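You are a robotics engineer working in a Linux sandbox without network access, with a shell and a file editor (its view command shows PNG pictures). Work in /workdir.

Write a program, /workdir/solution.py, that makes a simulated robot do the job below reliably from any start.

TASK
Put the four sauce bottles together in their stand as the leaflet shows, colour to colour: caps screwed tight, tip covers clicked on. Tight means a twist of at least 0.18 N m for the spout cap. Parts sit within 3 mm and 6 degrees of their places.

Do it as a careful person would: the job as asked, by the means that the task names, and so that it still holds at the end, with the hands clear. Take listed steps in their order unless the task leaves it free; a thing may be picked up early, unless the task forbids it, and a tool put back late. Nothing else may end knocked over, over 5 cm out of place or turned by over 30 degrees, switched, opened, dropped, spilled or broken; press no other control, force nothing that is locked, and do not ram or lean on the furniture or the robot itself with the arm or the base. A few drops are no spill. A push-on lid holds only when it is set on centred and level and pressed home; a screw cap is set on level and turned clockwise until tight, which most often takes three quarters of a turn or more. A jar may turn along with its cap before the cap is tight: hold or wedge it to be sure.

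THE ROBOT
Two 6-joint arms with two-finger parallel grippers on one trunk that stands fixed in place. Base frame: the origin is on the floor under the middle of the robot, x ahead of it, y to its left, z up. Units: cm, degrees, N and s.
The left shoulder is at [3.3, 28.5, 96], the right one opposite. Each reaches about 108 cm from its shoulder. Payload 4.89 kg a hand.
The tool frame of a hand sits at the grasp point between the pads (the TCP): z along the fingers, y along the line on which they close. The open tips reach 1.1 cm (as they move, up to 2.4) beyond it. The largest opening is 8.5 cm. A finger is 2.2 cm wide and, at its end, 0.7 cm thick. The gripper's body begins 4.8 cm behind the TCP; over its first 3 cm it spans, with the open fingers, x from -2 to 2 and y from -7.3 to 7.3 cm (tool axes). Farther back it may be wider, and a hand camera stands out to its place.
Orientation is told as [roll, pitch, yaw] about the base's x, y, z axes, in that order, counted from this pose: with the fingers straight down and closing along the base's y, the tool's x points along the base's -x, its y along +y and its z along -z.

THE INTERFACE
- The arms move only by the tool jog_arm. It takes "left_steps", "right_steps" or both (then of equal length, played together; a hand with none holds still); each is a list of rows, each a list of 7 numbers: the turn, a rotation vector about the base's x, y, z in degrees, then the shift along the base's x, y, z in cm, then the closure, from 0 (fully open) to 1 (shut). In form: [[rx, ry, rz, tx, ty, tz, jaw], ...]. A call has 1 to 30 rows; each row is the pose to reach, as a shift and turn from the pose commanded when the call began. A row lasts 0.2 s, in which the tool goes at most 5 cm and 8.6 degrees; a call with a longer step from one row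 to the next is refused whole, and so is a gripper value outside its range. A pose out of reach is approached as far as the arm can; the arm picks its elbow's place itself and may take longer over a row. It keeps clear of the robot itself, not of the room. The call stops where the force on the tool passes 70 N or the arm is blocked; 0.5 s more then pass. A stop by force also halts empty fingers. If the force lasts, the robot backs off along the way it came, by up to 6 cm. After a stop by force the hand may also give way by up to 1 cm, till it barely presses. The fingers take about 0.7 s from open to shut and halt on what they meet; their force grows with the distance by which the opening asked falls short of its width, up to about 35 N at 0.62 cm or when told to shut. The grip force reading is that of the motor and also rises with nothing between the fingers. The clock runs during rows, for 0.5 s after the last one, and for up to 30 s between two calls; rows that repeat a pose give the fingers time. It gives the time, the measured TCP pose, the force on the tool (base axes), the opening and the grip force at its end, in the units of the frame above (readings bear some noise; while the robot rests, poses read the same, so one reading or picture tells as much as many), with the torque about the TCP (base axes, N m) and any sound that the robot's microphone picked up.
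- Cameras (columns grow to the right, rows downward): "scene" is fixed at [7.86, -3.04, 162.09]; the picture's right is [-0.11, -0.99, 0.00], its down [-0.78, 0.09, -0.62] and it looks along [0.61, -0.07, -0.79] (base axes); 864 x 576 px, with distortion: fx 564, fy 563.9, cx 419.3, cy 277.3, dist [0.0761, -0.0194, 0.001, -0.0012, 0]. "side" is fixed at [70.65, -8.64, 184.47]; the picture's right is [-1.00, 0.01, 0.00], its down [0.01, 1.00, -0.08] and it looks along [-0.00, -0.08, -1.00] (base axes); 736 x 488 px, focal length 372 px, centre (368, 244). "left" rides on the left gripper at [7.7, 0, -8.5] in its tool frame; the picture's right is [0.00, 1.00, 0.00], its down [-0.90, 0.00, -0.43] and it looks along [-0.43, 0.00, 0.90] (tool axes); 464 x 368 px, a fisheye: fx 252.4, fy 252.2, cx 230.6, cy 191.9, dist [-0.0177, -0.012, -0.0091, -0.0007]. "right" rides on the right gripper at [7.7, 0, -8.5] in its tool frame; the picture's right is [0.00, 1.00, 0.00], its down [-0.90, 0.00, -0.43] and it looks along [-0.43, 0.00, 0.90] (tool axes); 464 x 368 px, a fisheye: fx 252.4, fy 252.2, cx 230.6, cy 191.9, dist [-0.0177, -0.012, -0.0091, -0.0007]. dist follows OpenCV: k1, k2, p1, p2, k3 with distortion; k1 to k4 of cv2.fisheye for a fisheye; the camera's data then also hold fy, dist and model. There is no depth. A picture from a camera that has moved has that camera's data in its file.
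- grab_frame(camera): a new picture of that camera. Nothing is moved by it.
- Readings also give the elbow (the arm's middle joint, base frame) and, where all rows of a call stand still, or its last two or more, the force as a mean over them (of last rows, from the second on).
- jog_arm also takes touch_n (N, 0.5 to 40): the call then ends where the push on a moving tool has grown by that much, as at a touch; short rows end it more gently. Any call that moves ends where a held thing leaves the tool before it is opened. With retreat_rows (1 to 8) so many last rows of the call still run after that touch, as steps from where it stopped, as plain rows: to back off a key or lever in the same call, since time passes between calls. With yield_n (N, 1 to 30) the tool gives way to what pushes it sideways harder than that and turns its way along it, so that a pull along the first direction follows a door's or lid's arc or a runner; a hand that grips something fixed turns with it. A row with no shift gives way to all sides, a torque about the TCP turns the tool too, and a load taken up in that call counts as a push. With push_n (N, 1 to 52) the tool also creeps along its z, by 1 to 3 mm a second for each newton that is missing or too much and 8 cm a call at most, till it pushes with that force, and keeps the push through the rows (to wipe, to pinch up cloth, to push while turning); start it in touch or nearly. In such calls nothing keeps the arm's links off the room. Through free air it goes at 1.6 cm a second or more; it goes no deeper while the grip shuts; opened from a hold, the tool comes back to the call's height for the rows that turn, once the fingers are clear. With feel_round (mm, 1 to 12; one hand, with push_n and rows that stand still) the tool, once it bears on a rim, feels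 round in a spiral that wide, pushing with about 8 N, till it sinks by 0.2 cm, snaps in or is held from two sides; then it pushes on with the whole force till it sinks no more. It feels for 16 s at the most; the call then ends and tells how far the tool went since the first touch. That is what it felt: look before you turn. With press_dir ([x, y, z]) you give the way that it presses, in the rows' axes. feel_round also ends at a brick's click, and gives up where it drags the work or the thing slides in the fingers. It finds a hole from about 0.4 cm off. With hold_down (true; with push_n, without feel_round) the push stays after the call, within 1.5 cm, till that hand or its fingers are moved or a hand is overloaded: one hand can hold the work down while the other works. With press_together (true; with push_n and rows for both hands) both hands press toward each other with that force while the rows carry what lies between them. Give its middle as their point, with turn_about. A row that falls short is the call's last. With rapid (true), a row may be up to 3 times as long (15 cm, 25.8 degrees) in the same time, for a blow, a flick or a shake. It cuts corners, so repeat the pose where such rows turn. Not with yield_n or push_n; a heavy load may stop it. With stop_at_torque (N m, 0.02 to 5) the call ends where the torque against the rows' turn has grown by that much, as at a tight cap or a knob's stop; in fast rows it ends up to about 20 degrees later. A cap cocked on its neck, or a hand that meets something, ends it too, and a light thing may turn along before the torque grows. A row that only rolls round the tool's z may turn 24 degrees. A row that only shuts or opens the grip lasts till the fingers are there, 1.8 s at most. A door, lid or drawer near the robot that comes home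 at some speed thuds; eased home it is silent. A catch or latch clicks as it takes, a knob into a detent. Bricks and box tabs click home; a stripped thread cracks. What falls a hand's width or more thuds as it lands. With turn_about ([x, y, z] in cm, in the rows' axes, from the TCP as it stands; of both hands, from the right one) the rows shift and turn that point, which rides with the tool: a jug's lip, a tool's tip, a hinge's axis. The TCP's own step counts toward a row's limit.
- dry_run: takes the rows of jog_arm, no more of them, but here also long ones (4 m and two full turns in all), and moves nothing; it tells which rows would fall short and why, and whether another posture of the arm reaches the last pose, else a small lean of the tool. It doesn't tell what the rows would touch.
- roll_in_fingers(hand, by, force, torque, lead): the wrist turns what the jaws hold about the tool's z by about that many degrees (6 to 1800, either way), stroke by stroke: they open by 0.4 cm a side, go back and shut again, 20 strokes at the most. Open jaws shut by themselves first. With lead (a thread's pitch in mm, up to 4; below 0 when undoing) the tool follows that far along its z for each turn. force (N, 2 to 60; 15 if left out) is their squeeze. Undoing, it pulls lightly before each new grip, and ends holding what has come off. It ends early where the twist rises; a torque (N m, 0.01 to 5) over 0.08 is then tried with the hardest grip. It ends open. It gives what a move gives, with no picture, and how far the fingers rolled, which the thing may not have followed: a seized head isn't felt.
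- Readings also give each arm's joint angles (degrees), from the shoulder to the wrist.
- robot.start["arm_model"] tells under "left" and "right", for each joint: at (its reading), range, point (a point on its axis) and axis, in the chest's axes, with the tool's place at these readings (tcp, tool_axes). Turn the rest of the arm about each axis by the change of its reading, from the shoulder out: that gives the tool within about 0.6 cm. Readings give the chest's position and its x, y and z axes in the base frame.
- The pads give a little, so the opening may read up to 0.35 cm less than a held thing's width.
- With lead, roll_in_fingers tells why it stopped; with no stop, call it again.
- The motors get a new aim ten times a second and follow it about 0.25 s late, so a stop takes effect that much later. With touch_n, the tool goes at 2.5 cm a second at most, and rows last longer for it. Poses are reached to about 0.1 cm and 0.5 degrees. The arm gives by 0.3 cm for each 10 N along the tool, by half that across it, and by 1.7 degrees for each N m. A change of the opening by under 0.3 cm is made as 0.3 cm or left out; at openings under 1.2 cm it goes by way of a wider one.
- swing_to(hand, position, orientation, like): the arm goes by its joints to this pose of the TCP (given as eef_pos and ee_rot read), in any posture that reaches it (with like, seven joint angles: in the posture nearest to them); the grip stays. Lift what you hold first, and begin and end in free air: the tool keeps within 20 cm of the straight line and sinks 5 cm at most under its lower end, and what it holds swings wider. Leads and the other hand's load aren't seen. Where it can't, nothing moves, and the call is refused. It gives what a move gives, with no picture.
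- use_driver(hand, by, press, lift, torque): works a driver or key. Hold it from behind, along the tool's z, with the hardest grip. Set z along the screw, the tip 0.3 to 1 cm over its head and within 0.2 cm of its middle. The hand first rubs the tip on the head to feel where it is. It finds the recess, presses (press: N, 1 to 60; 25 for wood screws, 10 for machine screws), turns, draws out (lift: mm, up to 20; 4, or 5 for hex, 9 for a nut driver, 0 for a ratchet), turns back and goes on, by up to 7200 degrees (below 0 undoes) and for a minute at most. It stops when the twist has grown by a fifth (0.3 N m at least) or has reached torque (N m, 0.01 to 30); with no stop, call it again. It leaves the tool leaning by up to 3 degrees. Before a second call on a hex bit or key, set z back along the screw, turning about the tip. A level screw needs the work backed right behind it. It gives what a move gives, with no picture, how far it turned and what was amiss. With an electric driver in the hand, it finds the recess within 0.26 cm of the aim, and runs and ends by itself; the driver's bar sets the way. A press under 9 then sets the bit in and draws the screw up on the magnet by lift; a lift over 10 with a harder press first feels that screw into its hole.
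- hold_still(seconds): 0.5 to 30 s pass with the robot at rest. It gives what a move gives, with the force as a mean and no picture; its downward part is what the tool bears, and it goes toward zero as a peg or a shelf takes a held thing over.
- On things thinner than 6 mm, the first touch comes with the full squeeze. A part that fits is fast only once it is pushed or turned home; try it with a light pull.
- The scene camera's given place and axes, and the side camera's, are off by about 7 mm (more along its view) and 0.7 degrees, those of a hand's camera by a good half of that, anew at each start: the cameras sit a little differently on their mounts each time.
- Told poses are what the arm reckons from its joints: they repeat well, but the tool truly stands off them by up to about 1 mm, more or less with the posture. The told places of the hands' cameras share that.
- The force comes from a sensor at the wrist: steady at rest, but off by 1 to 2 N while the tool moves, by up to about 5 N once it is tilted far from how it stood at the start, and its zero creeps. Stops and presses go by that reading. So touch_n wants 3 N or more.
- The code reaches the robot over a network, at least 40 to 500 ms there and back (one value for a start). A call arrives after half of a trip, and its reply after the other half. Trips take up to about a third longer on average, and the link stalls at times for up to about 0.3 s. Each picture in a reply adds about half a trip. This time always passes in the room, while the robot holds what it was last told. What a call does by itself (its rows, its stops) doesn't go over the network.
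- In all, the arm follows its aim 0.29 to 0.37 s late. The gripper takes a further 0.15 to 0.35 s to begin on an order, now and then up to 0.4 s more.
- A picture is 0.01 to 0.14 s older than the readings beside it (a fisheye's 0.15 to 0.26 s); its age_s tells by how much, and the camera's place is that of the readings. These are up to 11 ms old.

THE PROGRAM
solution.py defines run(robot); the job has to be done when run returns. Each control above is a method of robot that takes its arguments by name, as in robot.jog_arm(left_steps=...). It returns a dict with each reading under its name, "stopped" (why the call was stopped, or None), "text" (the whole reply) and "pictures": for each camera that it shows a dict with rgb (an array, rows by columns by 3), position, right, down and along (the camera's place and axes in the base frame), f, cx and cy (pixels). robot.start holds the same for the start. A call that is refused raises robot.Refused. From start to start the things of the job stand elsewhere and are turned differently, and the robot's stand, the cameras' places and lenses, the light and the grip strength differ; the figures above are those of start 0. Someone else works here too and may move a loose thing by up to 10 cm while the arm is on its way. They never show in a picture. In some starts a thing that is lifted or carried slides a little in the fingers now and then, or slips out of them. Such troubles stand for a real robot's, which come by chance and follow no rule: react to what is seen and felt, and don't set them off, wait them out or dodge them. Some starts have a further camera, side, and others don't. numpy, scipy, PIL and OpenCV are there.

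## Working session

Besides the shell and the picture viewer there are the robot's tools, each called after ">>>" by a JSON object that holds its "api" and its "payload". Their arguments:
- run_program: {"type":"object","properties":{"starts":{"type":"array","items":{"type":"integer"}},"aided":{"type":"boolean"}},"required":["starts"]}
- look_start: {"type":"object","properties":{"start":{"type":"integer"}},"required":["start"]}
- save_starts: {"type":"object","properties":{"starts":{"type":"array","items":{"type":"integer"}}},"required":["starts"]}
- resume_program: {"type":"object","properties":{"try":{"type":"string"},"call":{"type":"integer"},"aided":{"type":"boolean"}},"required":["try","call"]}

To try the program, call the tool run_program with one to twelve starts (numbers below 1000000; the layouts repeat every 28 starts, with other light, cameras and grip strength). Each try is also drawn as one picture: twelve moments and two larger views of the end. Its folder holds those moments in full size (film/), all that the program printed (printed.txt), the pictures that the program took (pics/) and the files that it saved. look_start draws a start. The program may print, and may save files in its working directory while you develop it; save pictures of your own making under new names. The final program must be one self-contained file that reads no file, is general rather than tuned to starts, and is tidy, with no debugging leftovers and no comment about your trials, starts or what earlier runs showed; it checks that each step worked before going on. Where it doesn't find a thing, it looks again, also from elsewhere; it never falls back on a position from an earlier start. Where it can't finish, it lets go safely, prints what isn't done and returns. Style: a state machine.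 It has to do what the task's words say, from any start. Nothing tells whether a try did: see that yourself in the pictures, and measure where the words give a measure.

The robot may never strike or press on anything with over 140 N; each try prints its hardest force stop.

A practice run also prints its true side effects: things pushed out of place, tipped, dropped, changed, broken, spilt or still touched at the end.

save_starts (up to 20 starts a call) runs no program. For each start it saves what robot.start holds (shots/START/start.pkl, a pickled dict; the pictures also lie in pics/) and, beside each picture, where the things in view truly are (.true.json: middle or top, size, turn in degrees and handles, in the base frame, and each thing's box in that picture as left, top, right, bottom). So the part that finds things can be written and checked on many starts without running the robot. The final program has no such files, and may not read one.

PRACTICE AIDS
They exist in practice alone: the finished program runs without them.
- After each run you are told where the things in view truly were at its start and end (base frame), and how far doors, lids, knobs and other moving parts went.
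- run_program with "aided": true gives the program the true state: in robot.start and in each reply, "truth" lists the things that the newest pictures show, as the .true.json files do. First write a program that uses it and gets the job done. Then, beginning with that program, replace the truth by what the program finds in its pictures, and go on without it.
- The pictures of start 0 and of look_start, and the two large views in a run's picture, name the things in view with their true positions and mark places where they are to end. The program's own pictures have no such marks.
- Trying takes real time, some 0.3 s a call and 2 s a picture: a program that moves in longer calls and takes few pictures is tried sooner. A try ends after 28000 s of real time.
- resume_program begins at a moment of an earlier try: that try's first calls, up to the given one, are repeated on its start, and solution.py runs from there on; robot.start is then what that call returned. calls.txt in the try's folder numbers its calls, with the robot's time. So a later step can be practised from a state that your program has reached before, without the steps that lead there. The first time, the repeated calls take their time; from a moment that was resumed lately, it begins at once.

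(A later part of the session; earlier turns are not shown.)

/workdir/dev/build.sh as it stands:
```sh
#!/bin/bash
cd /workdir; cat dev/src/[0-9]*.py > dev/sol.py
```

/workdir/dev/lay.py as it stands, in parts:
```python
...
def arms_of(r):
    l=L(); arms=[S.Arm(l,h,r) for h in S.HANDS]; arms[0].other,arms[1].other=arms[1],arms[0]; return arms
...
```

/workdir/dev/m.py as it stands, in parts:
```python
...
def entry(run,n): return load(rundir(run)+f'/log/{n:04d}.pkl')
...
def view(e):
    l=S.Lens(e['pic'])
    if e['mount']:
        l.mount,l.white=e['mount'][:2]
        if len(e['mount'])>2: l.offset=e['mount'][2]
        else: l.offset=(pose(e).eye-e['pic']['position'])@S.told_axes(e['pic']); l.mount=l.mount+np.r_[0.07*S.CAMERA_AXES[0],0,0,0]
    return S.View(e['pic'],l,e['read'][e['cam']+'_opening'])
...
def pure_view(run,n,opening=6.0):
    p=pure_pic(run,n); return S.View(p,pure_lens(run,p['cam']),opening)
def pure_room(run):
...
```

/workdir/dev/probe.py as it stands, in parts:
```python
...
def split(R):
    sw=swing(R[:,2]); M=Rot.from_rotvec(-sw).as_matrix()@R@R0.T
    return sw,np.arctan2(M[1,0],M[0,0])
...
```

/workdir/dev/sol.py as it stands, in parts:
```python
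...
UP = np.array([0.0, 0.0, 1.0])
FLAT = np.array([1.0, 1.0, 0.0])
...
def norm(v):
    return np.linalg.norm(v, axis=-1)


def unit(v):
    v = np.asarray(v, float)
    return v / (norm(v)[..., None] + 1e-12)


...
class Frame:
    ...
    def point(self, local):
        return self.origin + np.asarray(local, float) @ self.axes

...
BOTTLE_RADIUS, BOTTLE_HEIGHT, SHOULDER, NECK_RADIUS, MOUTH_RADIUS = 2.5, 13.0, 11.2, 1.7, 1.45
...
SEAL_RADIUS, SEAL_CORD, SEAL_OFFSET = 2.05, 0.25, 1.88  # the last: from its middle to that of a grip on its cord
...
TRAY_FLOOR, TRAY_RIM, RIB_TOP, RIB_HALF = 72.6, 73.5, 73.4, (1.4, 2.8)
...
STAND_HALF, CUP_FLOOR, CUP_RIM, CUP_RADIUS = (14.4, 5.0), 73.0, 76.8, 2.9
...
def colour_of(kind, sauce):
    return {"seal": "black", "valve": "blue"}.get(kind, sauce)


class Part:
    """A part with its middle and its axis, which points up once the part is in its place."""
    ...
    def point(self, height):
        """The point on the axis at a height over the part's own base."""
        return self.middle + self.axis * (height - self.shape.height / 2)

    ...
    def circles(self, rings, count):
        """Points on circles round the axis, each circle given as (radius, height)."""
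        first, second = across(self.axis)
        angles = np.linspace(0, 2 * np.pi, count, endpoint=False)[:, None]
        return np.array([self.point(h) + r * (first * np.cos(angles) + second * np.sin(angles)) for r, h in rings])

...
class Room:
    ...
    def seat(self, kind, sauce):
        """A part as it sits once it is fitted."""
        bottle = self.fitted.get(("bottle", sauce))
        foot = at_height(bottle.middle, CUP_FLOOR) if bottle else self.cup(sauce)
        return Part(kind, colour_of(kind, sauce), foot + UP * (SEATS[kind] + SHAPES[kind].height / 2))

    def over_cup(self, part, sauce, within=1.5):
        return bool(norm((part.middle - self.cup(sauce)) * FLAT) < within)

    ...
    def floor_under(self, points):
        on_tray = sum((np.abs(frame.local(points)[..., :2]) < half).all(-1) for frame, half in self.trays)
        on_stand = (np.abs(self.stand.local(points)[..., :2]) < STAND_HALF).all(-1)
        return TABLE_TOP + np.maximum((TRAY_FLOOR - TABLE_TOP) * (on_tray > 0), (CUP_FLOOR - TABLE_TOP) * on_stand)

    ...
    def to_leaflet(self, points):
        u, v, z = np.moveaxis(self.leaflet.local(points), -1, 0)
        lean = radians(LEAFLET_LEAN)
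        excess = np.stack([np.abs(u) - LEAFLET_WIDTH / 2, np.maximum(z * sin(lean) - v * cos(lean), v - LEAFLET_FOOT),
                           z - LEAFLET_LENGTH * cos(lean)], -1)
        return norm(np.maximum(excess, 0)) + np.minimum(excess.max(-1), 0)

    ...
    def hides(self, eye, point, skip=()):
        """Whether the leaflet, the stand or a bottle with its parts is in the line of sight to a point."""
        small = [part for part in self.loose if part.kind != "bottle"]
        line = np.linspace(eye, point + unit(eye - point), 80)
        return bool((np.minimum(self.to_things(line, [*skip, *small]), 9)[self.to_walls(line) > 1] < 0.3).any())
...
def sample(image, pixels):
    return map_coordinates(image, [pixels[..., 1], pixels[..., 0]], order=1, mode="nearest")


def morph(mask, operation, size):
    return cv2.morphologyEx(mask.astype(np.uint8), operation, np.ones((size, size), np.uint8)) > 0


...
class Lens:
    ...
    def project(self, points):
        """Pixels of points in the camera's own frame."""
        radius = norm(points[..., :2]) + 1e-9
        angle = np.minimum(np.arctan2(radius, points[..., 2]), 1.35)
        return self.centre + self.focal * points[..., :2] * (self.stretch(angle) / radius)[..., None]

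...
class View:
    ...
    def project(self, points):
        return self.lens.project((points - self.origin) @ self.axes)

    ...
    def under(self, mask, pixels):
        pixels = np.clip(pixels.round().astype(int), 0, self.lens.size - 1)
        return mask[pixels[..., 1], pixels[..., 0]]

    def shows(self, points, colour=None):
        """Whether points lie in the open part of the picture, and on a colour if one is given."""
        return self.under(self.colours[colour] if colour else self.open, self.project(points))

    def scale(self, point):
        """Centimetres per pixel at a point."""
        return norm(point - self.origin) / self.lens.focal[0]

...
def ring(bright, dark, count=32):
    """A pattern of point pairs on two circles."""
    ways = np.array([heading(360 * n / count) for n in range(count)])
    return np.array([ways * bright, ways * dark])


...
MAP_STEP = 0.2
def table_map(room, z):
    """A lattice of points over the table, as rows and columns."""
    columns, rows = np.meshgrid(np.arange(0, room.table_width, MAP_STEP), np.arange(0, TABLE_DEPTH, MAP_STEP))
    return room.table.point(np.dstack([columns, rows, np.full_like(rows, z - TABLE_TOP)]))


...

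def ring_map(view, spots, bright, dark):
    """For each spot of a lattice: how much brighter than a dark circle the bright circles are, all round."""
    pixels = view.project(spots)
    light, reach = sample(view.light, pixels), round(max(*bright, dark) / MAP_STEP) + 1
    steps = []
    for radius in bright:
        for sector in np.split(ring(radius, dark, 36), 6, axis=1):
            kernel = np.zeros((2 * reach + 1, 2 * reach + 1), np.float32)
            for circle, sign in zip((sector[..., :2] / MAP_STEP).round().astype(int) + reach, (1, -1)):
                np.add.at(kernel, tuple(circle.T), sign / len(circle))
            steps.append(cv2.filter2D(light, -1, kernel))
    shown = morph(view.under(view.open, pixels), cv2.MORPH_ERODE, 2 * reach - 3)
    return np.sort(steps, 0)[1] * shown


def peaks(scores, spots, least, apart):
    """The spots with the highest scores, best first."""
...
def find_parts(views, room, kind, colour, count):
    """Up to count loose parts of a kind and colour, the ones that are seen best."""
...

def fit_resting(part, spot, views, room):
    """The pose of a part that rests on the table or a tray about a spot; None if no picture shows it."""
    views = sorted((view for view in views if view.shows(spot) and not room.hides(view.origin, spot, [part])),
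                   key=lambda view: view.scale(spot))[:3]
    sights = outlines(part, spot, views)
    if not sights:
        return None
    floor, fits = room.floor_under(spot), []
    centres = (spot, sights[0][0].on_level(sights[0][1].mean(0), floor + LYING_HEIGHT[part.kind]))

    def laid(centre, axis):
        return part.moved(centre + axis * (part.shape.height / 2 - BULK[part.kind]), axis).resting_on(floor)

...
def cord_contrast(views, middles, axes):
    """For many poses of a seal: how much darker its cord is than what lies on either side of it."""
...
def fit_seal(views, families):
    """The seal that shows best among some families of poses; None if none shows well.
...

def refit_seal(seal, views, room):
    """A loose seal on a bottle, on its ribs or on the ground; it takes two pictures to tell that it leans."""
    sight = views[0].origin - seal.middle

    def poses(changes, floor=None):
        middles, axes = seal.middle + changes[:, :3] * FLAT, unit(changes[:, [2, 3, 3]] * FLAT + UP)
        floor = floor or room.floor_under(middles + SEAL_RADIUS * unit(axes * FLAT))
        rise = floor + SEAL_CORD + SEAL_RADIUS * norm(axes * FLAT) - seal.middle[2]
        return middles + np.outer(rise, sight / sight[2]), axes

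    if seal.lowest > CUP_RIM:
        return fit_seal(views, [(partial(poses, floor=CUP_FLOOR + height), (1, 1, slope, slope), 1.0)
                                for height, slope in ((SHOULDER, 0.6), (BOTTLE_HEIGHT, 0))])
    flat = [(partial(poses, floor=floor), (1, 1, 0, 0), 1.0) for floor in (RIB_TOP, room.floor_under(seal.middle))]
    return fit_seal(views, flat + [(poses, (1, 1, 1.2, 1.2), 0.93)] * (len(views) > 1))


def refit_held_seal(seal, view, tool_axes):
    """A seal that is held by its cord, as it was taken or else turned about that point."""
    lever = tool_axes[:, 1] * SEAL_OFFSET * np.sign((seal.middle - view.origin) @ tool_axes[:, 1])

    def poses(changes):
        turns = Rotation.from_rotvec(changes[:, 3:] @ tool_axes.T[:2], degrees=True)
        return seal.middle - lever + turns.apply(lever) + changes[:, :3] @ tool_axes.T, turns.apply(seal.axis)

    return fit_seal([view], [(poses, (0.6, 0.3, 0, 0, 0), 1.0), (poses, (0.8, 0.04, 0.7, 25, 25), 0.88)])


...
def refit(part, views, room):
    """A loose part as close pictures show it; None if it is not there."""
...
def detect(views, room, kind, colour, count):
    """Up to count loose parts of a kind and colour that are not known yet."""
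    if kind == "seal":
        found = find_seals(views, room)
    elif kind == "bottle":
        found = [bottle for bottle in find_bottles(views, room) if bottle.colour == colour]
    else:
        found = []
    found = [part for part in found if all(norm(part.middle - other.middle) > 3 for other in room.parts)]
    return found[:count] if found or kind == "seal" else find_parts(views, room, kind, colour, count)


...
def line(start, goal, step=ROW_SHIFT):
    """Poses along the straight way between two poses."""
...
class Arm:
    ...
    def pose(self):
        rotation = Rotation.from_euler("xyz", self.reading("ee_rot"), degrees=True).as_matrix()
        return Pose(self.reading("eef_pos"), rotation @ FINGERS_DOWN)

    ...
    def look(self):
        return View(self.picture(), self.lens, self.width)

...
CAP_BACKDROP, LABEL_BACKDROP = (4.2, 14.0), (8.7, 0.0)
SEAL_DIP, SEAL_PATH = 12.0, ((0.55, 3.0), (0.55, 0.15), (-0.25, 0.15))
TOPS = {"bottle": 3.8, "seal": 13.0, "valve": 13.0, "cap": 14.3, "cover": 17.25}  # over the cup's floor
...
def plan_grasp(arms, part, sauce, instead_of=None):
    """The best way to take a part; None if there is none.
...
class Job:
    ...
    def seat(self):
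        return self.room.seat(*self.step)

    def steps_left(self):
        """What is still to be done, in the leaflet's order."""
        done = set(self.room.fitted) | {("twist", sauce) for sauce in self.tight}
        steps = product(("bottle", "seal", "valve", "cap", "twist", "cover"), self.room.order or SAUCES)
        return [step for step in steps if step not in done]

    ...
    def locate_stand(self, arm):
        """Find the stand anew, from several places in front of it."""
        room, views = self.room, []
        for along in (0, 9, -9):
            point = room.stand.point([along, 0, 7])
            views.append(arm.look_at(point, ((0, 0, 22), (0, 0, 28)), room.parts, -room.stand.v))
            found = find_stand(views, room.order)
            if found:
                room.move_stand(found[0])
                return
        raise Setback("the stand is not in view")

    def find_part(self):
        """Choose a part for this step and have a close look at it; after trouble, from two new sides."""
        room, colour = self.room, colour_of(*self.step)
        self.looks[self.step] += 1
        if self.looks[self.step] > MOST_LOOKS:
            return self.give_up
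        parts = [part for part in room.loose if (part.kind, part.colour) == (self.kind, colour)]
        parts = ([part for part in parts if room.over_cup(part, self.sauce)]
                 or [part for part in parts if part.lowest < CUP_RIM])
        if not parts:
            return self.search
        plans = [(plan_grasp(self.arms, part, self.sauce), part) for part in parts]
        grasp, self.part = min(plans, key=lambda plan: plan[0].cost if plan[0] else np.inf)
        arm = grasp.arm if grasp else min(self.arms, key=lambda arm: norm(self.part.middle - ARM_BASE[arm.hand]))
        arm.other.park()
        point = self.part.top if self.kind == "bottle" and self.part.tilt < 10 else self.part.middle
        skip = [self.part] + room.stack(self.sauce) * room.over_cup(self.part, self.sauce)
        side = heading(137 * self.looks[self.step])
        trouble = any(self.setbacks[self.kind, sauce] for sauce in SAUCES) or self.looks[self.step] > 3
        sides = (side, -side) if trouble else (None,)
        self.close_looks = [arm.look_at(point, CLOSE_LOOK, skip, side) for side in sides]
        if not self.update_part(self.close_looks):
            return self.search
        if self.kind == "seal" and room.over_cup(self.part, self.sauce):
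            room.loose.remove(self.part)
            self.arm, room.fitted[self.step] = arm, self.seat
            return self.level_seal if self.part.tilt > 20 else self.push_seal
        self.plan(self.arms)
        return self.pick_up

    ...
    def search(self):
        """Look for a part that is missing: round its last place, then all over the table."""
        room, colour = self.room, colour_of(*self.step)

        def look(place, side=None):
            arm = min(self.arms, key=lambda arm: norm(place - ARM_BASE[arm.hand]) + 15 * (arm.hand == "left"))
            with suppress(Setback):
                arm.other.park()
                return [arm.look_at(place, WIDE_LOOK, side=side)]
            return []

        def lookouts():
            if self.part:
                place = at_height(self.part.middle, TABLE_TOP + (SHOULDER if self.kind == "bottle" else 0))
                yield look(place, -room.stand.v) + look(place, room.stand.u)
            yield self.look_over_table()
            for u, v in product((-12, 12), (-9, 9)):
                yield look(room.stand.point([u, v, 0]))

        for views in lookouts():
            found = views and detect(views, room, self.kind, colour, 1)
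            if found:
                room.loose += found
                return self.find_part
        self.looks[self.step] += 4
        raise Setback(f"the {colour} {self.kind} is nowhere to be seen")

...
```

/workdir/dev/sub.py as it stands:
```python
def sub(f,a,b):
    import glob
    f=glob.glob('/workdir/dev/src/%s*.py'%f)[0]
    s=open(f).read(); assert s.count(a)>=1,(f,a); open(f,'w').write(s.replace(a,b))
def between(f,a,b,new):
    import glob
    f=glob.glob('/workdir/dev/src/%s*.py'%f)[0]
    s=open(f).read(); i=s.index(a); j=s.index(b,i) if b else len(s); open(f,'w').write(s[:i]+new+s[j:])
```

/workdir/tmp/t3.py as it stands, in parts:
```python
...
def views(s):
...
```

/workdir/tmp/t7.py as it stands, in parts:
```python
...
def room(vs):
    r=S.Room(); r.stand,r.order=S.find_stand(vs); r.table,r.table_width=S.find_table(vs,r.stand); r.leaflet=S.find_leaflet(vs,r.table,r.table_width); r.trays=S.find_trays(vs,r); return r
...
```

View /workdir/tmp/a.png

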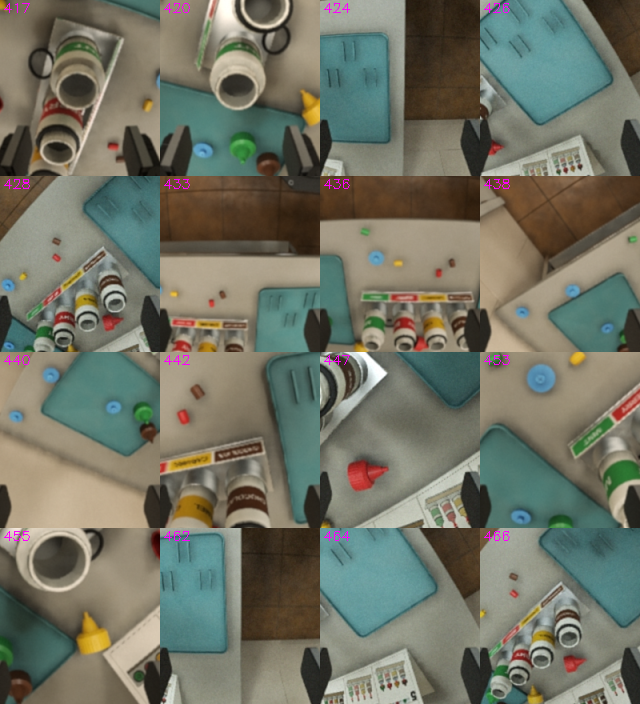

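```bash
cd /workdir/dev; cat harness.py use.sh sub.py drops.py; cat /workdir/runs/049_start56/printed.txt | tail -30; ls /workdir/runs/049_start56/log | tr '\n' ' '
```

```text
"""Development wrapper: logs calls, pictures and truth, saves the job at each step for resuming."""
import sys, os, pickle, time, traceback, glob
sys.path.insert(0,'/workdir/dev')
import numpy as np
import sol as S
np.set_printoptions(precision=2,suppress=True,linewidth=200)
import copyreg, cv2
copyreg.pickle(S.Shape,lambda x:(eval,("__import__('sol').SHAPES[%r]"%min(S.SHAPES,key=lambda k:abs(S.SHAPES[k].height-x.height)),)))
copyreg.pickle(S.Arm,lambda a:(str,(a.hand,)))
class Proxy:
    def __init__(s,r,n=0):
        s.r=r; s.start=r.start; s.Refused=r.Refused; s.n=n; s.calls=open('trace.txt','w'); s.job=None; s.state=''; s.last=r.start; s.k=0; s.t0=time.time()
        os.makedirs('log',exist_ok=True)
    def jog_arm(s,**kw):
        s.k+=1
        if s.k>s.most or time.time()-s.t0>s.secs: raise Stop
        kw=s.inject(kw)
        L=s.r.jog_arm(**kw); s.n+=1; s.last=L
        h='left' if 'left_steps' in kw else 'right'; rows=kw[h+'_steps']
        ex=[l for l in L['text'].split('\n') if l.startswith('heard')]
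        print(s.n,s.state,h[0],len(rows),np.round(rows[-1],2),{k:(np.round(v,2) if k=='turn_about' else v) for k,v in kw.items() if 'steps' not in k},'->',L[h+'_eef_pos'],L[h+'_ee_rot'],'F',L[h+'_wrist_force'],'T',L[h+'_wrist_torque'],'w',L[h+'_opening'],L['stopped'] or '',ex or '','t',L['t'],file=s.calls,flush=True)
        if (ex and 'snap' not in ex[0]) or 'held thing' in str(L['stopped']) and s.state not in('push_seal','let_go'): print('   ',s.n,s.state,ex,str(L['stopped'])[:60])
        return L
    def inject(s,kw):
        "test of the recoveries: let go of the load on the way"
        j=s.job; h='left' if 'left_steps' in kw else 'right'; rows=kw[h+'_steps']; a=[a for a in j.arms if a.hand==h][0]
        first=s.before=='pick_up'; s.before=s.state
        if not(first and a.held and s.state in('bring','set_aside') and len(rows)>=8 and len(kw)==1 and s.drop.get(j.kind,0)>0 and j.setbacks[j.step]<1): return kw
        s.drop[j.kind]-=1; n=int(s.rng.integers(2,min(len(rows)-2,9))); c=max(0,1-(a.width+0.9)/8.53); out=rows[:n]
        if j.kind=='bottle':
            out=rows[:min(n,6)]; w=a.pose.rotation[:,0]*s.rng.choice([-1,1])
            out+=[list(map(float,S.turn_vector(S.turn(w*7*k)@S.turn(out[-1][:3]))))+out[-1][3:] for k in range(1,8)]; out+=[out[-1][:6]+[0.0]]*5
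        else: out+=[r[:6]+[c] for r in rows[n:n+2]]; out+=[out[-1]]*3
        out+=[out[-1][:6]+[1.0]]*5; print('    injected drop',s.n+1,j.kind)
        return {h+'_steps':out}
    def grab_frame(s,camera):
        r=s.r.grab_frame(camera=camera); s.n+=1
        j=s.job; a=[a for a in j.arms if a.hand==camera][0]
        e=dict(tag=f'{s.n} {s.state} {j.sauce} {j.kind}',n=s.n,state=s.state,cam=camera,pic=dict(r['pictures'][camera],rgb=cv2.imencode('.png',r['pictures'][camera]['rgb'])[1].ravel()),truth=r.get('truth'),read={k:v for k,v in s.last.items() if k not in('pictures','text','truth')},kind=j.kind,sauce=j.sauce,part=j.part,held=a.held,room=j.room,mount=None if a.lens is None else (a.lens.mount,a.lens.white,a.lens.offset))
        pickle.dump(e,open(f'log/{s.n:04d}.pkl','wb')); print(s.n,s.state,'picture',camera,file=s.calls,flush=True)
        return r
STATES='survey next_step find_part search pick_up set_aside bring set_on let_go hook_on level_seal push_seal run_down click_on check_fit hold_bottle tighten recover finish give_up'.split()
class Stop(Exception): pass
def run(robot,resume=None,until=None,limit=None,verbose=True,most=1800,secs=4000,only=None,drop={},hook=None):
    P=Proxy(robot); P.drop=dict(drop); P.before=''; P.rng=np.random.default_rng(int(abs(robot.start['right_eef_pos'][0])*100)); P.most=most; P.secs=secs; job=S.Job(P); P.job=job
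    if resume:
        d=pickle.load(open(glob.glob(f'/workdir/runs/{resume[0]}*/log/job{resume[1]:04d}.pkl')[0],'rb')); P.n=resume[1]
        job.room.__dict__.update(d['room'].__dict__); job.tight=d['tight']
        for a,(lens,op) in zip(job.arms,d['arms']): a.lens=lens; a.opening=op
    if hook: exec(hook,dict(job=job,room=job.room,S=S,np=np))
    def wrap(name):
        f=getattr(S.Job,name)
        def g():
            P.state=name
            if name=='next_step':
                pickle.dump(dict(room=job.room,tight=job.tight,arms=[(a.lens,a.opening) for a in job.arms]),open(f'log/job{P.n:04d}.pkl','wb'))
            n=P.n; r=f(job)
            if name=='next_step':
                if verbose: print(f'[{P.n}] {job.sauce} {job.kind} t={P.last["t"]}',flush=True)
                if until and job.kind==until: raise Stop
            if name=='find_part' and job.grasp and verbose and r and r.__name__=='pick_up':
                g=job.grasp; print('   ',n,job.part.middle,'tilt %.0f az %.0f'%(job.part.tilt,S.azimuth_of(job.part.axis)),g.arm.hand,g.purpose,S.HOLDS[job.kind].index(g.hold),'lean %.0f'%g.pose.lean)
            if name=='survey' and only:
                def hard(x):
                    G=[S.plan_grasp(job.arms,p,x) for p in job.room.loose if p.colour==x and p.kind in('cap','cover')]
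                    return max(g.cost if g else 99 for g in G)
                job.abandoned=set(sorted(S.SAUCES,key=hard)[:4-only])
            if name=='search': print('   ',n,'search')
            if limit and sum(job.setbacks.values())>=limit: raise Stop
            return r
        g.__name__=name; setattr(job,name,g)
    for n in [n for n in dir(S.Job) if n in STATES or n in getattr(S,'MORE',())]: wrap(n)
    if resume: job.survey=job.next_step
    try: job.run()
    except Stop: print('stopped by harness')
    except Exception: traceback.print_exc(file=sys.stdout)
    print('calls',P.n,'t',P.last['t'],'cpu %.0f'%time.process_time(),'setbacks',sum(job.setbacks.values()))
#!/bin/bash
# use.sh 'keyword arguments of harness.run'
cd /workdir; dev/build.sh
cat > solution.py <<F
import sys; sys.path.insert(0,'/workdir/dev')
import harness
def run(robot): harness.run(robot,$1)
F
def sub(f,a,b):
    import glob
    f=glob.glob('/workdir/dev/src/%s*.py'%f)[0]
    s=open(f).read(); assert s.count(a)>=1,(f,a); open(f,'w').write(s.replace(a,b))
def between(f,a,b,new):
    import glob
    f=glob.glob('/workdir/dev/src/%s*.py'%f)[0]
    s=open(f).read(); i=s.index(a); j=s.index(b,i) if b else len(s); open(f,'w').write(s[:i]+new+s[j:])
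"drops.py kind n: plan chains for parts dropped at random places"
from lay import *
kind=sys.argv[1]; N=int(sys.argv[2]); rng=np.random.default_rng(int(sys.argv[3]) if len(sys.argv)>3 else 0)
C=Counter()
for i in range(N):
    s=28+rng.integers(28); r=pickle.loads(pickle.dumps(room_of(s)[0])); r.failed_grasps=[]; arms=arms_of(r)
    for k in S.SEATS:
        if k==kind: break
        r.loose=[p for p in r.loose if p.kind!=k]
        for x in r.order: r.fitted[k,x]=r.seat(k,x)
    sauce=r.order[rng.integers(4)]; P=[p for p in r.loose if p.kind==kind and p.colour==S.colour_of(kind,sauce)]
    if not P: continue
    p0=P[rng.integers(len(P))]; r.loose.remove(p0)
    tilt=rng.choice({'bottle':[90],'seal':[0],'valve':[143,143,180,0],'cap':[90,121],'cover':[90]}[kind])
    while True:
        t=rng.random(); c=p0.middle*(1-t)+r.cup(sauce)*t+rng.normal(0,4,3)
        p=p0.moved(c,np.sin(np.radians(tilt))*S.heading(rng.random()*360)+np.cos(np.radians(tilt))*S.UP); p=p.resting_on(r.floor_under(c)); b=p.circles([(a,h) for a,h in p.shape.outline]+([(2.5,h) for h in range(1,11)] if kind=='bottle' else []),24).reshape(-1,3)
        if r.to_things(b).min()>0 and r.to_ground(b).min()>-0.05 and r.inside_table(b).min()>0 and (len(sys.argv)<5 or min(r.to_things(b).min(),r.to_steps(b).min()+9*(rng.random()<0.6))<float(sys.argv[4])): break
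    txt=''; first=p; t0=time.time()
    for n in range(5):
        r.loose.append(p); g=S.plan_grasp(arms,p,sauce)
        if not g: txt+=' NONE'; break
        txt+=f" {g.purpose}{S.HOLDS[kind].index(g.hold)}"
        if g.purpose=='fit': break
        r.loose.remove(p); p=S.plan_drop(g.arm,g.held,g.hold,S.drop_rotation(g.pose.rotation,g.held,g.purpose),p,sauce,g.purpose=='move').part
        if p.tilt>1:
            txt+='>%d'%(round(p.tilt/10)*10)
            if kind=='valve': p=p.moved(p.middle,np.sin(np.radians(143))*S.unit(p.axis*S.FLAT)+np.cos(np.radians(143))*S.UP).resting_on(r.floor_under(p.middle))
    C[str(tilt)+txt]+=1
    if not g or g.purpose!='fit' or time.time()-t0>20: print(s,tilt,txt,r.stand.local(first.middle),'%.0f'%(S.azimuth_of(first.axis)-r.stand.yaw),'things %.1f leaflet %.1f steps %.1f'%(r.to_things(first.middle[None],[first,p])[0],r.to_leaflet(first.middle),r.to_steps(first.middle)),'%.0fs'%(time.time()-t0),flush=True)
print(kind,dict(C))
    118 bring ['heard: thud'] stopped in row 16 (right hand): the held thing left the tool
Setback in bring: the black seal has slipped.
    126 search
Setback in check_fit: the black seal is not seen in its place.
Setback in search: the black seal is nowhere to be seen.
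Setback in search: the black seal is nowhere to be seen.
Setback in search: the black seal is nowhere to be seen.
    374 set_aside [] stopped in row 18 (right hand): the held thing left the tool
Setback in set_aside: the brown cap has slipped.
    377 search
The brown cap is tight at 0.39 N m.
The red cap is tight at 0.36 N m.
The green cap is tight at 0.35 N m.
Not done: seal (yellow), valve (yellow), cap (yellow), tightening of the cap (yellow), cover (yellow).
calls 718 t 1563.7 cpu 101 setbacks 6
0005.pkl 0007.pkl 0009.pkl 0014.pkl 0016.pkl 0018.pkl 0020.pkl 0022.pkl 0024.pkl 0029.pkl 0037.pkl 0039.pkl 0041.pkl 0047.pkl 0053.pkl 0055.pkl 0057.pkl 0062.pkl 0069.pkl 0071.pkl 0073.pkl 0080.pkl 0089.pkl 0092.pkl 0094.pkl 0099.pkl 0110.pkl 0112.pkl 0114.pkl 0123.pkl 0126.pkl 0130.pkl 0132.pkl 0134.pkl 0139.pkl 0141.pkl 0143.pkl 0145.pkl 0147.pkl 0150.pkl 0152.pkl 0158.pkl 0169.pkl 0171.pkl 0173.pkl 0178.pkl 0181.pkl 0183.pkl 0188.pkl 0198.pkl 0200.pkl 0203.pkl 0205.pkl 0210.pkl 0220.pkl 0222.pkl 0225.pkl 0229.pkl 0231.pkl 0233.pkl 0238.pkl 0240.pkl 0242.pkl 0244.pkl 0246.pkl 0248.pkl 0250.pkl 0252.pkl 0258.pkl 0260.pkl 0262.pkl 0267.pkl 0269.pkl 0271.pkl 0273.pkl 0275.pkl 0277.pkl 0279.pkl 0281.pkl 0287.pkl 0289.pkl 0291.pkl 0296.pkl 0298.pkl 0300.pkl 0302.pkl 0304.pkl 0306.pkl 0308.pkl 0310.pkl 0316.pkl 0318.pkl 0323.pkl 0330.pkl 0332.pkl 0334.pkl 0341.pkl 0348.pkl 0350.pkl 0352.pkl 0357.pkl 0365.pkl 0367.pkl 0369.pkl 0380.pkl 0382.pkl 0384.pkl 0387.pkl 0390.pkl 0403.pkl 0406.pkl 0408.pkl 0414.pkl 0447.pkl 0450.pkl 0453.pkl 0456.pkl 0468.pkl 0471.pkl 0473.pkl 0479.pkl 0513.pkl 0516.pkl 0519.pkl 0521.pkl 0526.pkl 0559.pkl 0565.pkl 0584.pkl 0605.pkl 0620.pkl 0623.pkl 0629.pkl 0631.pkl 0644.pkl 0647.pkl 0649.pkl 0660.pkl 0662.pkl 0670.pkl 0672.pkl 0689.pkl 0692.pkl 0694.pkl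 0700.pkl 0702.pkl 0716.pkl job0020.pkl job0037.pkl job0053.pkl job0069.pkl job0089.pkl job0110.pkl job0121.pkl job0175.pkl job0198.pkl job0220.pkl job0254.pkl job0283.pkl job0312.pkl job0314.pkl job0330.pkl job0348.pkl job0365.pkl job0447.pkl job0513.pkl job0559.pkl job0578.pkl job0598.pkl job0615.pkl job0644.pkl job0689.pkl job0716.pkl 
```

```bash
cd /workdir/dev; cat > /workdir/tmp/s1.py <<'E'
import sys; sys.path.insert(0,'/workdir/dev')
from m import *
from sol import *
import time
def ring_steps(view, spots, bright, dark, rank):
    pixels = view.project(spots)
    light, reach = sample(view.light, pixels), round(max(*bright, dark) / MAP_STEP) + 1
    steps = []
    for radius in bright:
        for sector in np.split(ring(radius, dark, 36), 6, axis=1):
            kernel = np.zeros((2 * reach + 1, 2 * reach + 1), np.float32)
            for circle, sign in zip((sector[..., :2] / MAP_STEP).round().astype(int) + reach, (1, -1)):
                np.add.at(kernel, tuple(circle.T), sign / len(circle))
            steps.append(cv2.filter2D(light, -1, kernel))
    shown = morph(view.under(view.open, pixels), cv2.MORPH_ERODE, 2 * reach - 3)
    return np.sort(steps, 0)[rank] * shown
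def free_poses(seal, view, changes):
    sight = view.origin - seal.middle
    middles = seal.middle + changes[:, :3] * FLAT + np.outer(changes[:, 2], sight / sight[2])
    return middles, Rotation.from_rotvec(changes[:, [3, 4, 4]] * FLAT, degrees=True).apply(seal.axis)
def dark_share(seal, view, thr=0.3):
    cord = seal.circles([(SEAL_RADIUS-0.04, SEAL_CORD)], 48)[0]
    aside = 0.45*unit(np.cross(np.cross(seal.axis, cord-seal.middle), cord - view.origin))
    px=view.project(np.array([cord, cord+aside, cord-aside])); L=sample(view.light,px)
    return ((np.minimum(L[1],L[2])-L[0]>thr)&view.under(view.open,px[0])).mean()
def test(views, room, truth, levels=(73.2,85.7)):
    t0=time.time()
    for z in levels:
        spots = table_map(room, z)
        maps = np.array([ring_steps(v, spots, (1.4, 2.7), SEAL_RADIUS, 6) for v in views])
        sc=maps.max(0)*(room.to_leaflet(spots)>0)
        for spot in peaks(sc, spots, 0.1, 2.0)[:10]:
            s=maps[:, norm(spots-spot)==0][:,0]
            best=[views[s.argmax()]]; best+=sorted((v for v in views if v is not best[0] and v.shows(spot) and not room.hides(v.origin,spot)),key=lambda v:v.scale(spot))[:2]
            seal=fit_seal(best,[(partial(free_poses,Part('seal','black',spot),best[0]),(1,1,1.8,50,50),1.0)])
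            print(z,spot,'%.2f'%s.max(),len(best),'d=%.1f'%norm(spot-truth), seal and (seal.middle,round(seal.tilt),np.array([dark_share(seal,v) for v in best]),np.array([dark_share(seal,v,0.6) for v in best]),'%.2f'%cord_contrast(best,seal.middle[None],seal.axis[None])[0],'known %.1f'%min(norm(seal.middle-p.middle) for p in room.parts),'err %.2f'%norm(seal.middle-truth)))
    print('time',time.time()-t0)
if __name__=='__main__':
    R='052_start82'; room=pure_room(R); room.loose=[p for p in room.loose if p.kind not in('bottle','seal')]
    for x in room.order: room.fitted['bottle',x]=room.seat('bottle',x)
    for x in room.order:
        if x!='green': room.fitted['seal',x]=room.seat('seal',x)
    test([pure_view(R,n) for n in (417,420)],room,np.array([85.7,3.1,73.1]))
    test([pure_view(R,n,8.53) for n in (424,426,428,433,436,438,440,442,447,453,455)],room,np.array([85.7,3.1,73.1]))
    R='049_start56'
    for ns in((222,225),(229,231,233,238,240,242,244,246,248,250,252)):
        E=[entry(R,n) for n in ns]; print([e['tag'] for e in E])
        test([view(e) for e in E],E[-1]['room'],np.array([61.9,-1.7,85.7]))
E
./py /workdir/tmp/s1.py
```

```text
73.2 [85.41  2.84 73.2 ] 0.62 2 d=0.4 (array([85.76,  3.07, 73.48]), 26, array([0.83, 0.9 ]), array([0.69, 0.54]), '0.45', 'known 5.8', 'err 0.39')
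73.2 [60.86 20.11 73.2 ] 0.50 1 d=30.1 None
73.2 [80.88  3.66 73.2 ] 0.50 1 d=4.9 (array([80.38,  3.16, 75.  ]), 36, array([0.]), array([0.]), '0.22', 'known 4.6', 'err 5.65')
73.2 [70.24 10.54 73.2 ] 0.49 1 d=17.2 None
73.2 [75.64  5.48 73.2 ] 0.44 1 d=10.3 None
73.2 [84.5  15.56 73.2 ] 0.44 2 d=12.5 None
73.2 [73.5   7.87 73.2 ] 0.39 1 d=13.1 (array([75.58,  6.14, 74.92]), 47, array([0.12]), array([0.]), '0.21', 'known 4.9', 'err 10.72')
73.2 [62.85 16.45 73.2 ] 0.35 1 d=26.5 (array([64.86, 14.66, 75.  ]), 37, array([0.35]), array([0.12]), '0.21', 'known 7.1', 'err 23.91')
73.2 [89.97 -5.63 73.2 ] 0.33 2 d=9.7 None
73.2 [ 82.4  -18.96  73.2 ] 0.30 2 d=22.3 None
85.7 [79.75  2.81 85.7 ] 0.57 2 d=13.9 (array([79.87,  2.79, 84.86]), 7, array([0.69, 0.6 ]), array([0.52, 0.56]), '0.37', 'known 0.4', 'err 13.13')
85.7 [82.88 -1.7  85.7 ] 0.36 2 d=13.8 (array([82.92, -1.02, 85.9 ]), 58, array([0.15, 0.52]), array([0.  , 0.46]), '0.22', 'known 5.0', 'err 13.73')
85.7 [90.16 14.46 85.7 ] 0.35 2 d=17.5 None
85.7 [94.13 12.21 85.7 ] 0.35 2 d=17.7 None
85.7 [76.92  2.23 85.7 ] 0.29 2 d=15.4 (array([77.15,  3.02, 87.5 ]), 40, array([0.19, 0.9 ]), array([0.04, 0.85]), '0.27', 'known 4.1', 'err 16.75')
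85.7 [86.14 -3.24 85.7 ] 0.29 2 d=14.1 None
85.7 [97.29  2.89 85.7 ] 0.28 1 d=17.1 None
85.7 [71.26  3.34 85.7 ] 0.28 1 d=19.2 (array([73.51,  2.32, 86.69]), 23, array([0.52]), array([0.19]), '0.22', 'known 6.1', 'err 18.28')
85.7 [72.94  8.15 85.7 ] 0.27 1 d=18.6 (array([73.82,  7.8 , 86.93]), 33, array([0.56]), array([0.35]), '0.29', 'known 2.7', 'err 18.83')
85.7 [92.15 13.05 85.7 ] 0.27 2 d=17.3 None
time 6.095768451690674
73.2 [84.96  7.79 73.2 ] 0.54 2 d=4.7 None
73.2 [90.65  1.02 73.2 ] 0.49 1 d=5.4 (array([88.83,  1.28, 74.99]), 13, array([0.52]), array([0.35]), '0.29', 'known 4.9', 'err 4.09')
73.2 [66.41 12.93 73.2 ] 0.48 3 d=21.7 (array([66.09, 11.88, 72.52]), 64, array([0.23, 0.5 , 0.83]), array([0.12, 0.27, 0.12]), '0.30', 'known 8.1', 'err 21.49')
73.2 [77.29 15.1  73.2 ] 0.48 3 d=14.7 None
73.2 [86.96  2.42 73.2 ] 0.47 1 d=1.4 (array([85.62,  3.11, 75.  ]), 26, array([0.46]), array([0.15]), '0.21', 'known 6.0', 'err 1.90')
73.2 [79.2  -0.87 73.2 ] 0.44 3 d=7.6 None
73.2 [82.28  5.37 73.2 ] 0.43 2 d=4.1 None
73.2 [87.91 11.62 73.2 ] 0.43 3 d=8.8 None
73.2 [82.41  8.06 73.2 ] 0.42 3 d=5.9 None
73.2 [82.96 10.6  73.2 ] 0.41 3 d=8.0 None
85.7 [79.19  1.96 85.7 ] 1.02 3 d=14.2 (array([79.86,  2.79, 84.63]), 5, array([0.54, 0.48, 0.52]), array([0.52, 0.48, 0.46]), '0.35', 'known 0.2', 'err 12.93')
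85.7 [74.35  8.72 85.7 ] 0.79 3 d=17.9 (array([74.92,  7.86, 84.49]), 2, array([0.58, 0.52, 0.46]), array([0.56, 0.44, 0.08]), '0.29', 'known 0.1', 'err 16.39')
85.7 [83.85  2.12 85.7 ] 0.73 3 d=12.8 None
85.7 [68.67 13.22 85.7 ] 0.72 3 d=23.5 (array([69.99, 13.  , 84.52]), 2, array([0.44, 0.56, 0.56]), array([0.42, 0.54, 0.5 ]), '0.32', 'known 0.1', 'err 21.80')
85.7 [74.51  3.49 85.7 ] 0.46 3 d=16.9 None
85.7 [87.31 19.25 85.7 ] 0.45 3 d=20.5 None
85.7 [66.71  8.97 85.7 ] 0.42 3 d=23.5 None
85.7 [68.98  7.   85.7 ] 0.41 3 d=21.3 None
85.7 [32.58 18.56 85.7 ] 0.41 2 d=56.7 (array([32.31, 19.42, 87.05]), 43, array([0., 0.]), array([0., 0.]), '0.21', 'known 37.9', 'err 57.55')
85.7 [77.65 -2.15 85.7 ] 0.41 3 d=15.8 None
time 11.085244178771973
['222 find_part yellow seal', '225 find_part yellow seal']
73.2 [54.08 -1.37 73.2 ] 0.59 1 d=14.7 (array([54.7 , -1.81, 75.  ]), 34, array([0.46]), array([0.25]), '0.29', 'known 6.9', 'err 12.90')
73.2 [ 77.25 -22.33  73.2 ] 0.47 2 d=28.6 None
73.2 [ 67.79 -13.13  73.2 ] 0.44 2 d=17.9 None
73.2 [64.68 -8.31 73.2 ] 0.41 2 d=14.4 None
73.2 [ 68.36 -10.58  73.2 ] 0.37 1 d=16.6 (array([69.16, -9.73, 74.99]), 50, array([0.58]), array([0.46]), '0.32', 'known 4.6', 'err 15.22')
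73.2 [63.42  0.31 73.2 ] 0.35 2 d=12.8 None
73.2 [59.75  5.41 73.2 ] 0.34 2 d=14.5 None
73.2 [59.74  1.45 73.2 ] 0.33 1 d=13.1 (array([59.16,  0.5 , 74.23]), 50, array([0.4]), array([0.19]), '0.29', 'known 5.3', 'err 12.00')
73.2 [72.32 -9.45 73.2 ] 0.33 1 d=18.0 (array([72.25, -9.86, 71.42]), 61, array([0.29]), array([0.]), '0.29', 'known 8.7', 'err 19.44')
73.2 [55.36  1.6  73.2 ] 0.32 2 d=14.5 None
85.7 [62.   -1.66 85.7 ] 0.93 2 d=0.1 (array([61.97, -1.71, 85.71]), 17, array([0.73, 0.73]), array([0.62, 0.48]), '0.45', 'known 3.4', 'err 0.07')
85.7 [59.18  0.88 85.7 ] 0.73 1 d=3.8 (array([59.09,  0.7 , 86.59]), 25, array([0.71]), array([0.5]), '0.41', 'known 2.2', 'err 3.80')
85.7 [69.07 -8.74 85.7 ] 0.65 1 d=10.0 (array([69.11, -8.62, 86.37]), 28, array([0.58]), array([0.54]), '0.38', 'known 1.9', 'err 10.02')
85.7 [57.9  -1.52 85.7 ] 0.32 2 d=4.0 (array([57.09, -2.  , 84.51]), 57, array([0.15, 0.79]), array([0.12, 0.04]), '0.21', 'known 3.6', 'err 4.96')
85.7 [69.35 -4.78 85.7 ] 0.32 2 d=8.1 None
85.7 [71.75 -9.74 85.7 ] 0.31 1 d=12.7 (array([72.18, -8.81, 87.5 ]), 58, array([0.31]), array([0.25]), '0.22', 'known 4.4', 'err 12.63')
85.7 [62.99  0.46 85.7 ] 0.29 2 d=2.4 None
85.7 [62.85 -5.91 85.7 ] 0.27 2 d=4.3 None
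85.7 [62.71 -3.79 85.7 ] 0.27 2 d=2.2 None
85.7 [65.11 -1.1  85.7 ] 0.27 2 d=3.3 None
time 6.756741285324097
['229 search yellow seal', '231 search yellow seal', '233 search yellow seal', '238 search yellow seal', '240 search yellow seal', '242 search yellow seal', '244 search yellow seal', '246 search yellow seal', '248 search yellow seal', '250 search yellow seal', '252 search yellow seal']
73.2 [73.45 -4.08 73.2 ] 0.64 3 d=17.2 None
73.2 [63.    4.98 73.2 ] 0.59 3 d=14.2 None
73.2 [60.02 -0.25 73.2 ] 0.56 1 d=12.7 (array([59.14,  0.45, 74.52]), 49, array([0.33]), array([0.19]), '0.26', 'known 5.0', 'err 11.71')
73.2 [73.74  1.57 73.2 ] 0.56 3 d=17.5 None
73.2 [ 75.   -15.26  73.2 ] 0.53 1 d=22.6 (array([ 73.43, -14.59,  74.97]), 31, array([0.52]), array([0.38]), '0.31', 'known 4.6', 'err 20.35')
73.2 [71.19 -6.06 73.2 ] 0.52 3 d=16.2 None
73.2 [ 78.11 -13.    73.2 ] 0.51 3 d=23.4 None
73.2 [70.2  -1.67 73.2 ] 0.50 3 d=15.0 None
73.2 [62.7  -8.59 73.2 ] 0.49 1 d=14.3 (array([61.68, -7.19, 75.  ]), 27, array([0.54]), array([0.31]), '0.28', 'known 5.5', 'err 12.03')
73.2 [75.45  5.25 73.2 ] 0.48 3 d=19.7 None
85.7 [58.19  0.46 85.7 ] 1.12 3 d=4.3 (array([59.08,  1.32, 84.36]), 6, array([0.58, 0.54, 0.58]), array([0.54, 0.54, 0.56]), '0.31', 'known 0.3', 'err 4.34')
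85.7 [62.14 -1.81 85.7 ] 1.00 3 d=0.3 (array([62.08, -1.66, 85.55]), 17, array([0.48, 0.73, 0.75]), array([0.33, 0.65, 0.54]), '0.43', 'known 4.2', 'err 0.24')
85.7 [ 74.15 -13.84  85.7 ] 0.83 3 d=17.2 (array([ 74.29, -13.95,  84.27]), 2, array([0.52, 0.54, 0.58]), array([0.52, 0.5 , 0.5 ]), '0.30', 'known 0.2', 'err 17.48')
85.7 [68.64 -8.04 85.7 ] 0.67 3 d=9.3 (array([69.16, -8.94, 84.43]), 4, array([0.46, 0.5 , 0.56]), array([0.31, 0.5 , 0.52]), '0.33', 'known 0.1', 'err 10.33')
85.7 [58.9   2.58 85.7 ] 0.64 3 d=5.2 (array([59.02,  1.83, 85.55]), 50, array([0.4 , 0.65, 0.52]), array([0.33, 0.5 , 0.48]), '0.26', 'known 1.4', 'err 4.56')
85.7 [ 69.21 -10.02  85.7 ] 0.61 3 d=11.1 (array([69.16, -9.01, 84.48]), 0, array([0.58, 0.5 , 0.58]), array([0.5 , 0.5 , 0.54]), '0.31', 'known 0.1', 'err 10.37')
85.7 [57.49  6.54 85.7 ] 0.42 3 d=9.4 None
85.7 [55.07 -2.08 85.7 ] 0.42 3 d=6.8 None
85.7 [ 76.7  -10.73  85.7 ] 0.38 3 d=17.3 None
85.7 [81.67  7.79 85.7 ] 0.37 3 d=21.9 None
time 10.1388418674469
```

```bash
cd /workdir/dev; cat > /workdir/tmp/e.py <<'E'
import sys; sys.path.insert(0,'/workdir/dev')
from sub import *
sub('4_','''def ring_map(view, spots, bright, dark):
    """For each spot of a lattice: how much brighter than a dark circle the bright circles are, all round."""''',
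'''def ring_map(view, spots, bright, dark, gaps=1):
    """For each spot of a lattice: how much brighter than a dark circle the bright ones are, but for some sixths."""''')
sub('4_','np.sort(steps, 0)[1] * shown','np.sort(steps, 0)[gaps] * shown')
sub('5_','''def fit_resting(part, spot, views, room):
    """The pose of a part that rests on the table or a tray about a spot; None if no picture shows it."""
    views = sorted((view for view in views if view.shows(spot) and not room.hides(view.origin, spot, [part])),
                   key=lambda view: view.scale(spot))[:3]
''','''def best_views(part, spot, views, room):
    """The three closest pictures that have a free sight of a part at a spot."""
    return sorted((view for view in views if view.shows(spot) and not room.hides(view.origin, spot, [part])),
                  key=lambda view: view.scale(spot))[:3]


def fit_resting(part, spot, views, room):
    """The pose of a part that rests on the table or a tray about a spot; None if no picture shows it."""
    views = best_views(part, spot, views, room)
''')
between('5_','def refit_seal(','def refit_held_seal','''def poses_near(seal, view, changes):
    """The middles and axes of a seal that is shifted, both level and along the line of sight, and tilted."""
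    sight = view.origin - seal.middle
    middles = seal.middle + changes[:, :3] * FLAT + np.outer(changes[:, 2], sight / sight[2])
    return middles, Rotation.from_rotvec(changes[:, [3, 4, 4]] * FLAT, degrees=True).apply(seal.axis)


def cord_share(seal, view):
    """The share of a seal's cord that a picture shows as a dark line."""
    cord = seal.circles([(SEAL_RADIUS, SEAL_CORD)], 48)[0]
    aside = 1.8 * SEAL_CORD * unit(np.cross(np.cross(seal.axis, cord - seal.middle), cord - view.origin))
    light = sample(view.light, view.project(np.array([cord, cord + aside, cord - aside])))
    return ((light[1:].min(0) - light[0] > 0.55) & view.shows(cord)).mean()


def find_stray_seal(views, room):
    """A list of at most one seal that leans or is partly hidden, on the ground or on the bottles' necks."""
    for level in (CUP_FLOOR + SEAL_CORD, CUP_FLOOR + BOTTLE_HEIGHT - SEAL_CORD):
        spots = table_map(room, level)
        scores = np.array([ring_map(view, spots, (1.4, 2.7), SEAL_RADIUS, gaps=6) for view in views])
        for spot in peaks(scores.max(0) * (room.to_leaflet(spots) > 0), spots, 0.3, 2.0):
            guess, first = Part("seal", "black", spot), views[scores[:, norm(spots - spot) == 0].argmax()]
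            seen_in = [first] + [view for view in best_views(guess, spot, views, room) if view is not first][:2]
            seal = len(seen_in) > 1 and fit_seal(seen_in, [(partial(poses_near, guess, first), (1, 1, 1.8, 55, 55), 1)])
            if (seal and sorted(cord_share(seal, view) for view in seen_in)[-2] > 0.38
                    and all(norm(seal.middle - other.middle) > 1.6 for other in room.parts)):
                return [seal]
    return []


def refit_seal(seal, views, room):
    """A loose seal on a bottle, on its ribs or on the ground; it takes two pictures to tell how it leans."""
    sight, stereo = views[0].origin - seal.middle, len(views) > 1

    def poses(changes, floor=None):
        middles, axes = seal.middle + changes[:, :3] * FLAT, unit(changes[:, [2, 3, 3]] * FLAT + UP)
        floor = floor or room.floor_under(middles + SEAL_RADIUS * unit(axes * FLAT))
        rise = floor + SEAL_CORD + SEAL_RADIUS * norm(axes * FLAT) - seal.middle[2]
        return middles + np.outer(rise, sight / sight[2]), axes

    as_before = [(partial(poses_near, seal, views[0]), (1, 1, 0.6 * stereo, 15 * stereo, 15 * stereo), 0.9)]
    if seal.lowest > CUP_RIM:
        return fit_seal(views, as_before + [(partial(poses, floor=CUP_FLOOR + height), (1, 1, slope, slope), 1.0)
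                                            for height, slope in ((SHOULDER, 0.6), (BOTTLE_HEIGHT, 0))])
    flat = [(partial(poses, floor=floor), (1, 1, 0, 0), 1.0) for floor in (RIB_TOP, room.floor_under(seal.middle))]
    return fit_seal(views, as_before + flat + [(poses, (1, 1, 1.2, 1.2), 0.93)] * stereo)


''')
sub('5_','''    return found[:count] if found or kind == "seal" else find_parts(views, room, kind, colour, count)''',
'''    if found:
        return found[:count]
    return find_stray_seal(views, room) if kind == "seal" else find_parts(views, room, kind, colour, count)''')
sub('8_','''        parts = ([part for part in parts if room.over_cup(part, self.sauce)]
                 or [part for part in parts if part.lowest < CUP_RIM])
''','''        waiting = [sauce for kind, sauce in self.steps_left() if kind == self.kind]
        parts = ([part for part in parts if room.over_cup(part, self.sauce)]
                 or [part for part in parts if not any(room.over_cup(part, sauce) for sauce in waiting)])
''')
sub('8_','''        """Look for a part that is missing: round its last place, then all over the table."""
        room, colour = self.room, colour_of(*self.step)
''','''        """Look for a part that is missing: round its last place, all over the table, and along the stand."""
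        room, colour, views = self.room, colour_of(*self.step), []
''')
sub('8_','''            for u, v in product((-12, 12), (-9, 9)):
                yield look(room.stand.point([u, v, 0]))

        for views in lookouts():
            found = views and detect(views, room, self.kind, colour, 1)
''','''            for v in (-8, 8):
                yield [view for u in (-1, 0, 1) for view in look(room.stand.point([5 * u, v, 0]), u * room.stand.u)]

        for new_views in lookouts():
            views += new_views
            found = new_views and detect(views, room, self.kind, colour, 1)
''')
sub('7_','''SEAL_DIP, SEAL_PATH = 12.0,''','''# How a seal is tilted to go on, and its way: how far past the neck, and how far the finger tips are over the rim.
SEAL_DIP, SEAL_PATH = 12.0,''')
E
./py /workdir/tmp/e.py; ./build.sh; cat > /workdir/tmp/s2.py <<'E'
import sys; sys.path.insert(0,'/workdir/dev')
from lay import *
def test(views,room,sauce):
    t=time.time(); f=S.detect(views,room,'seal','black',1); print([(p.middle,p.tilt) for p in f],time.time()-t)
    if f:
        p=S.refit(f[0],views[:2],room); print('  refit',p and (p.middle,p.tilt)); q=S.refit(f[0],views[:1],room); print('  single',q and (q.middle,q.tilt))
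        p=f[0]; room.loose.append(p); room.failed_grasps=[]; g=S.plan_grasp(arms_of(room),p,sauce); print('  grasp',g and (g.arm.hand,g.hold,g.purpose,g.pose.lean,g.cost)); room.loose.remove(p)
R='052_start82'; room=pure_room(R); room.loose=[p for p in room.loose if p.kind not in('bottle','seal')]
for x in room.order: room.fitted['bottle',x]=room.seat('bottle',x)
for x in room.order:
    if x!='green': room.fitted['seal',x]=room.seat('seal',x)
test([pure_view(R,n) for n in (417,420)],room,'green')
test([pure_view(R,n,8.53) for n in (424,426,428,433,436,438,440,442,447,453,455)],room,'green')
R='049_start56'
for ns in((222,225),(229,231,233,238,240,242,244,246,248,250,252)):
    E=[entry(R,n) for n in ns]
    test([view(e) for e in E],E[-1]['room'],'yellow')
E
./py /workdir/tmp/s2.py
```

```text
[(array([85.76,  3.07, 73.48]), 26.332003679437747)] 0.9642026424407959
  refit (array([85.77,  3.06, 73.49]), 26.203613552378513)
  single (array([85.77,  3.08, 73.48]), 26.332003679437747)
  grasp ('left', Hold(use='fit', height=0.25, width=0.75, opening=1.6, depth=0.25, skew=0), 'raise', 14.815711828811283, np.float64(15.603332617663485))
[] 26.55817151069641
[(array([61.97, -1.71, 85.72]), 16.775603169833424)] 3.755891799926758
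  refit (array([61.98, -1.71, 85.72]), 16.394713477007144)
  single (array([61.99, -1.88, 85.56]), 32.752965591901074)
  grasp ('right', Hold(use='fit', height=0.25, width=0.75, opening=1.6, depth=0.25, skew=0), 'raise', 7.500000000844434, np.float64(9.69635034286196))
[(array([62.09, -1.66, 85.55]), 16.95560641776953)] 15.358592510223389
  refit (array([62.29, -1.6 , 85.27]), 23.433525013546916)
  single (array([62.34, -1.58, 85.22]), 22.13619894429508)
  grasp ('right', Hold(use='fit', height=0.25, width=0.75, opening=1.6, depth=0.25, skew=0), 'fit', 15.000000000376227, np.float64(4.092211206691858))
```

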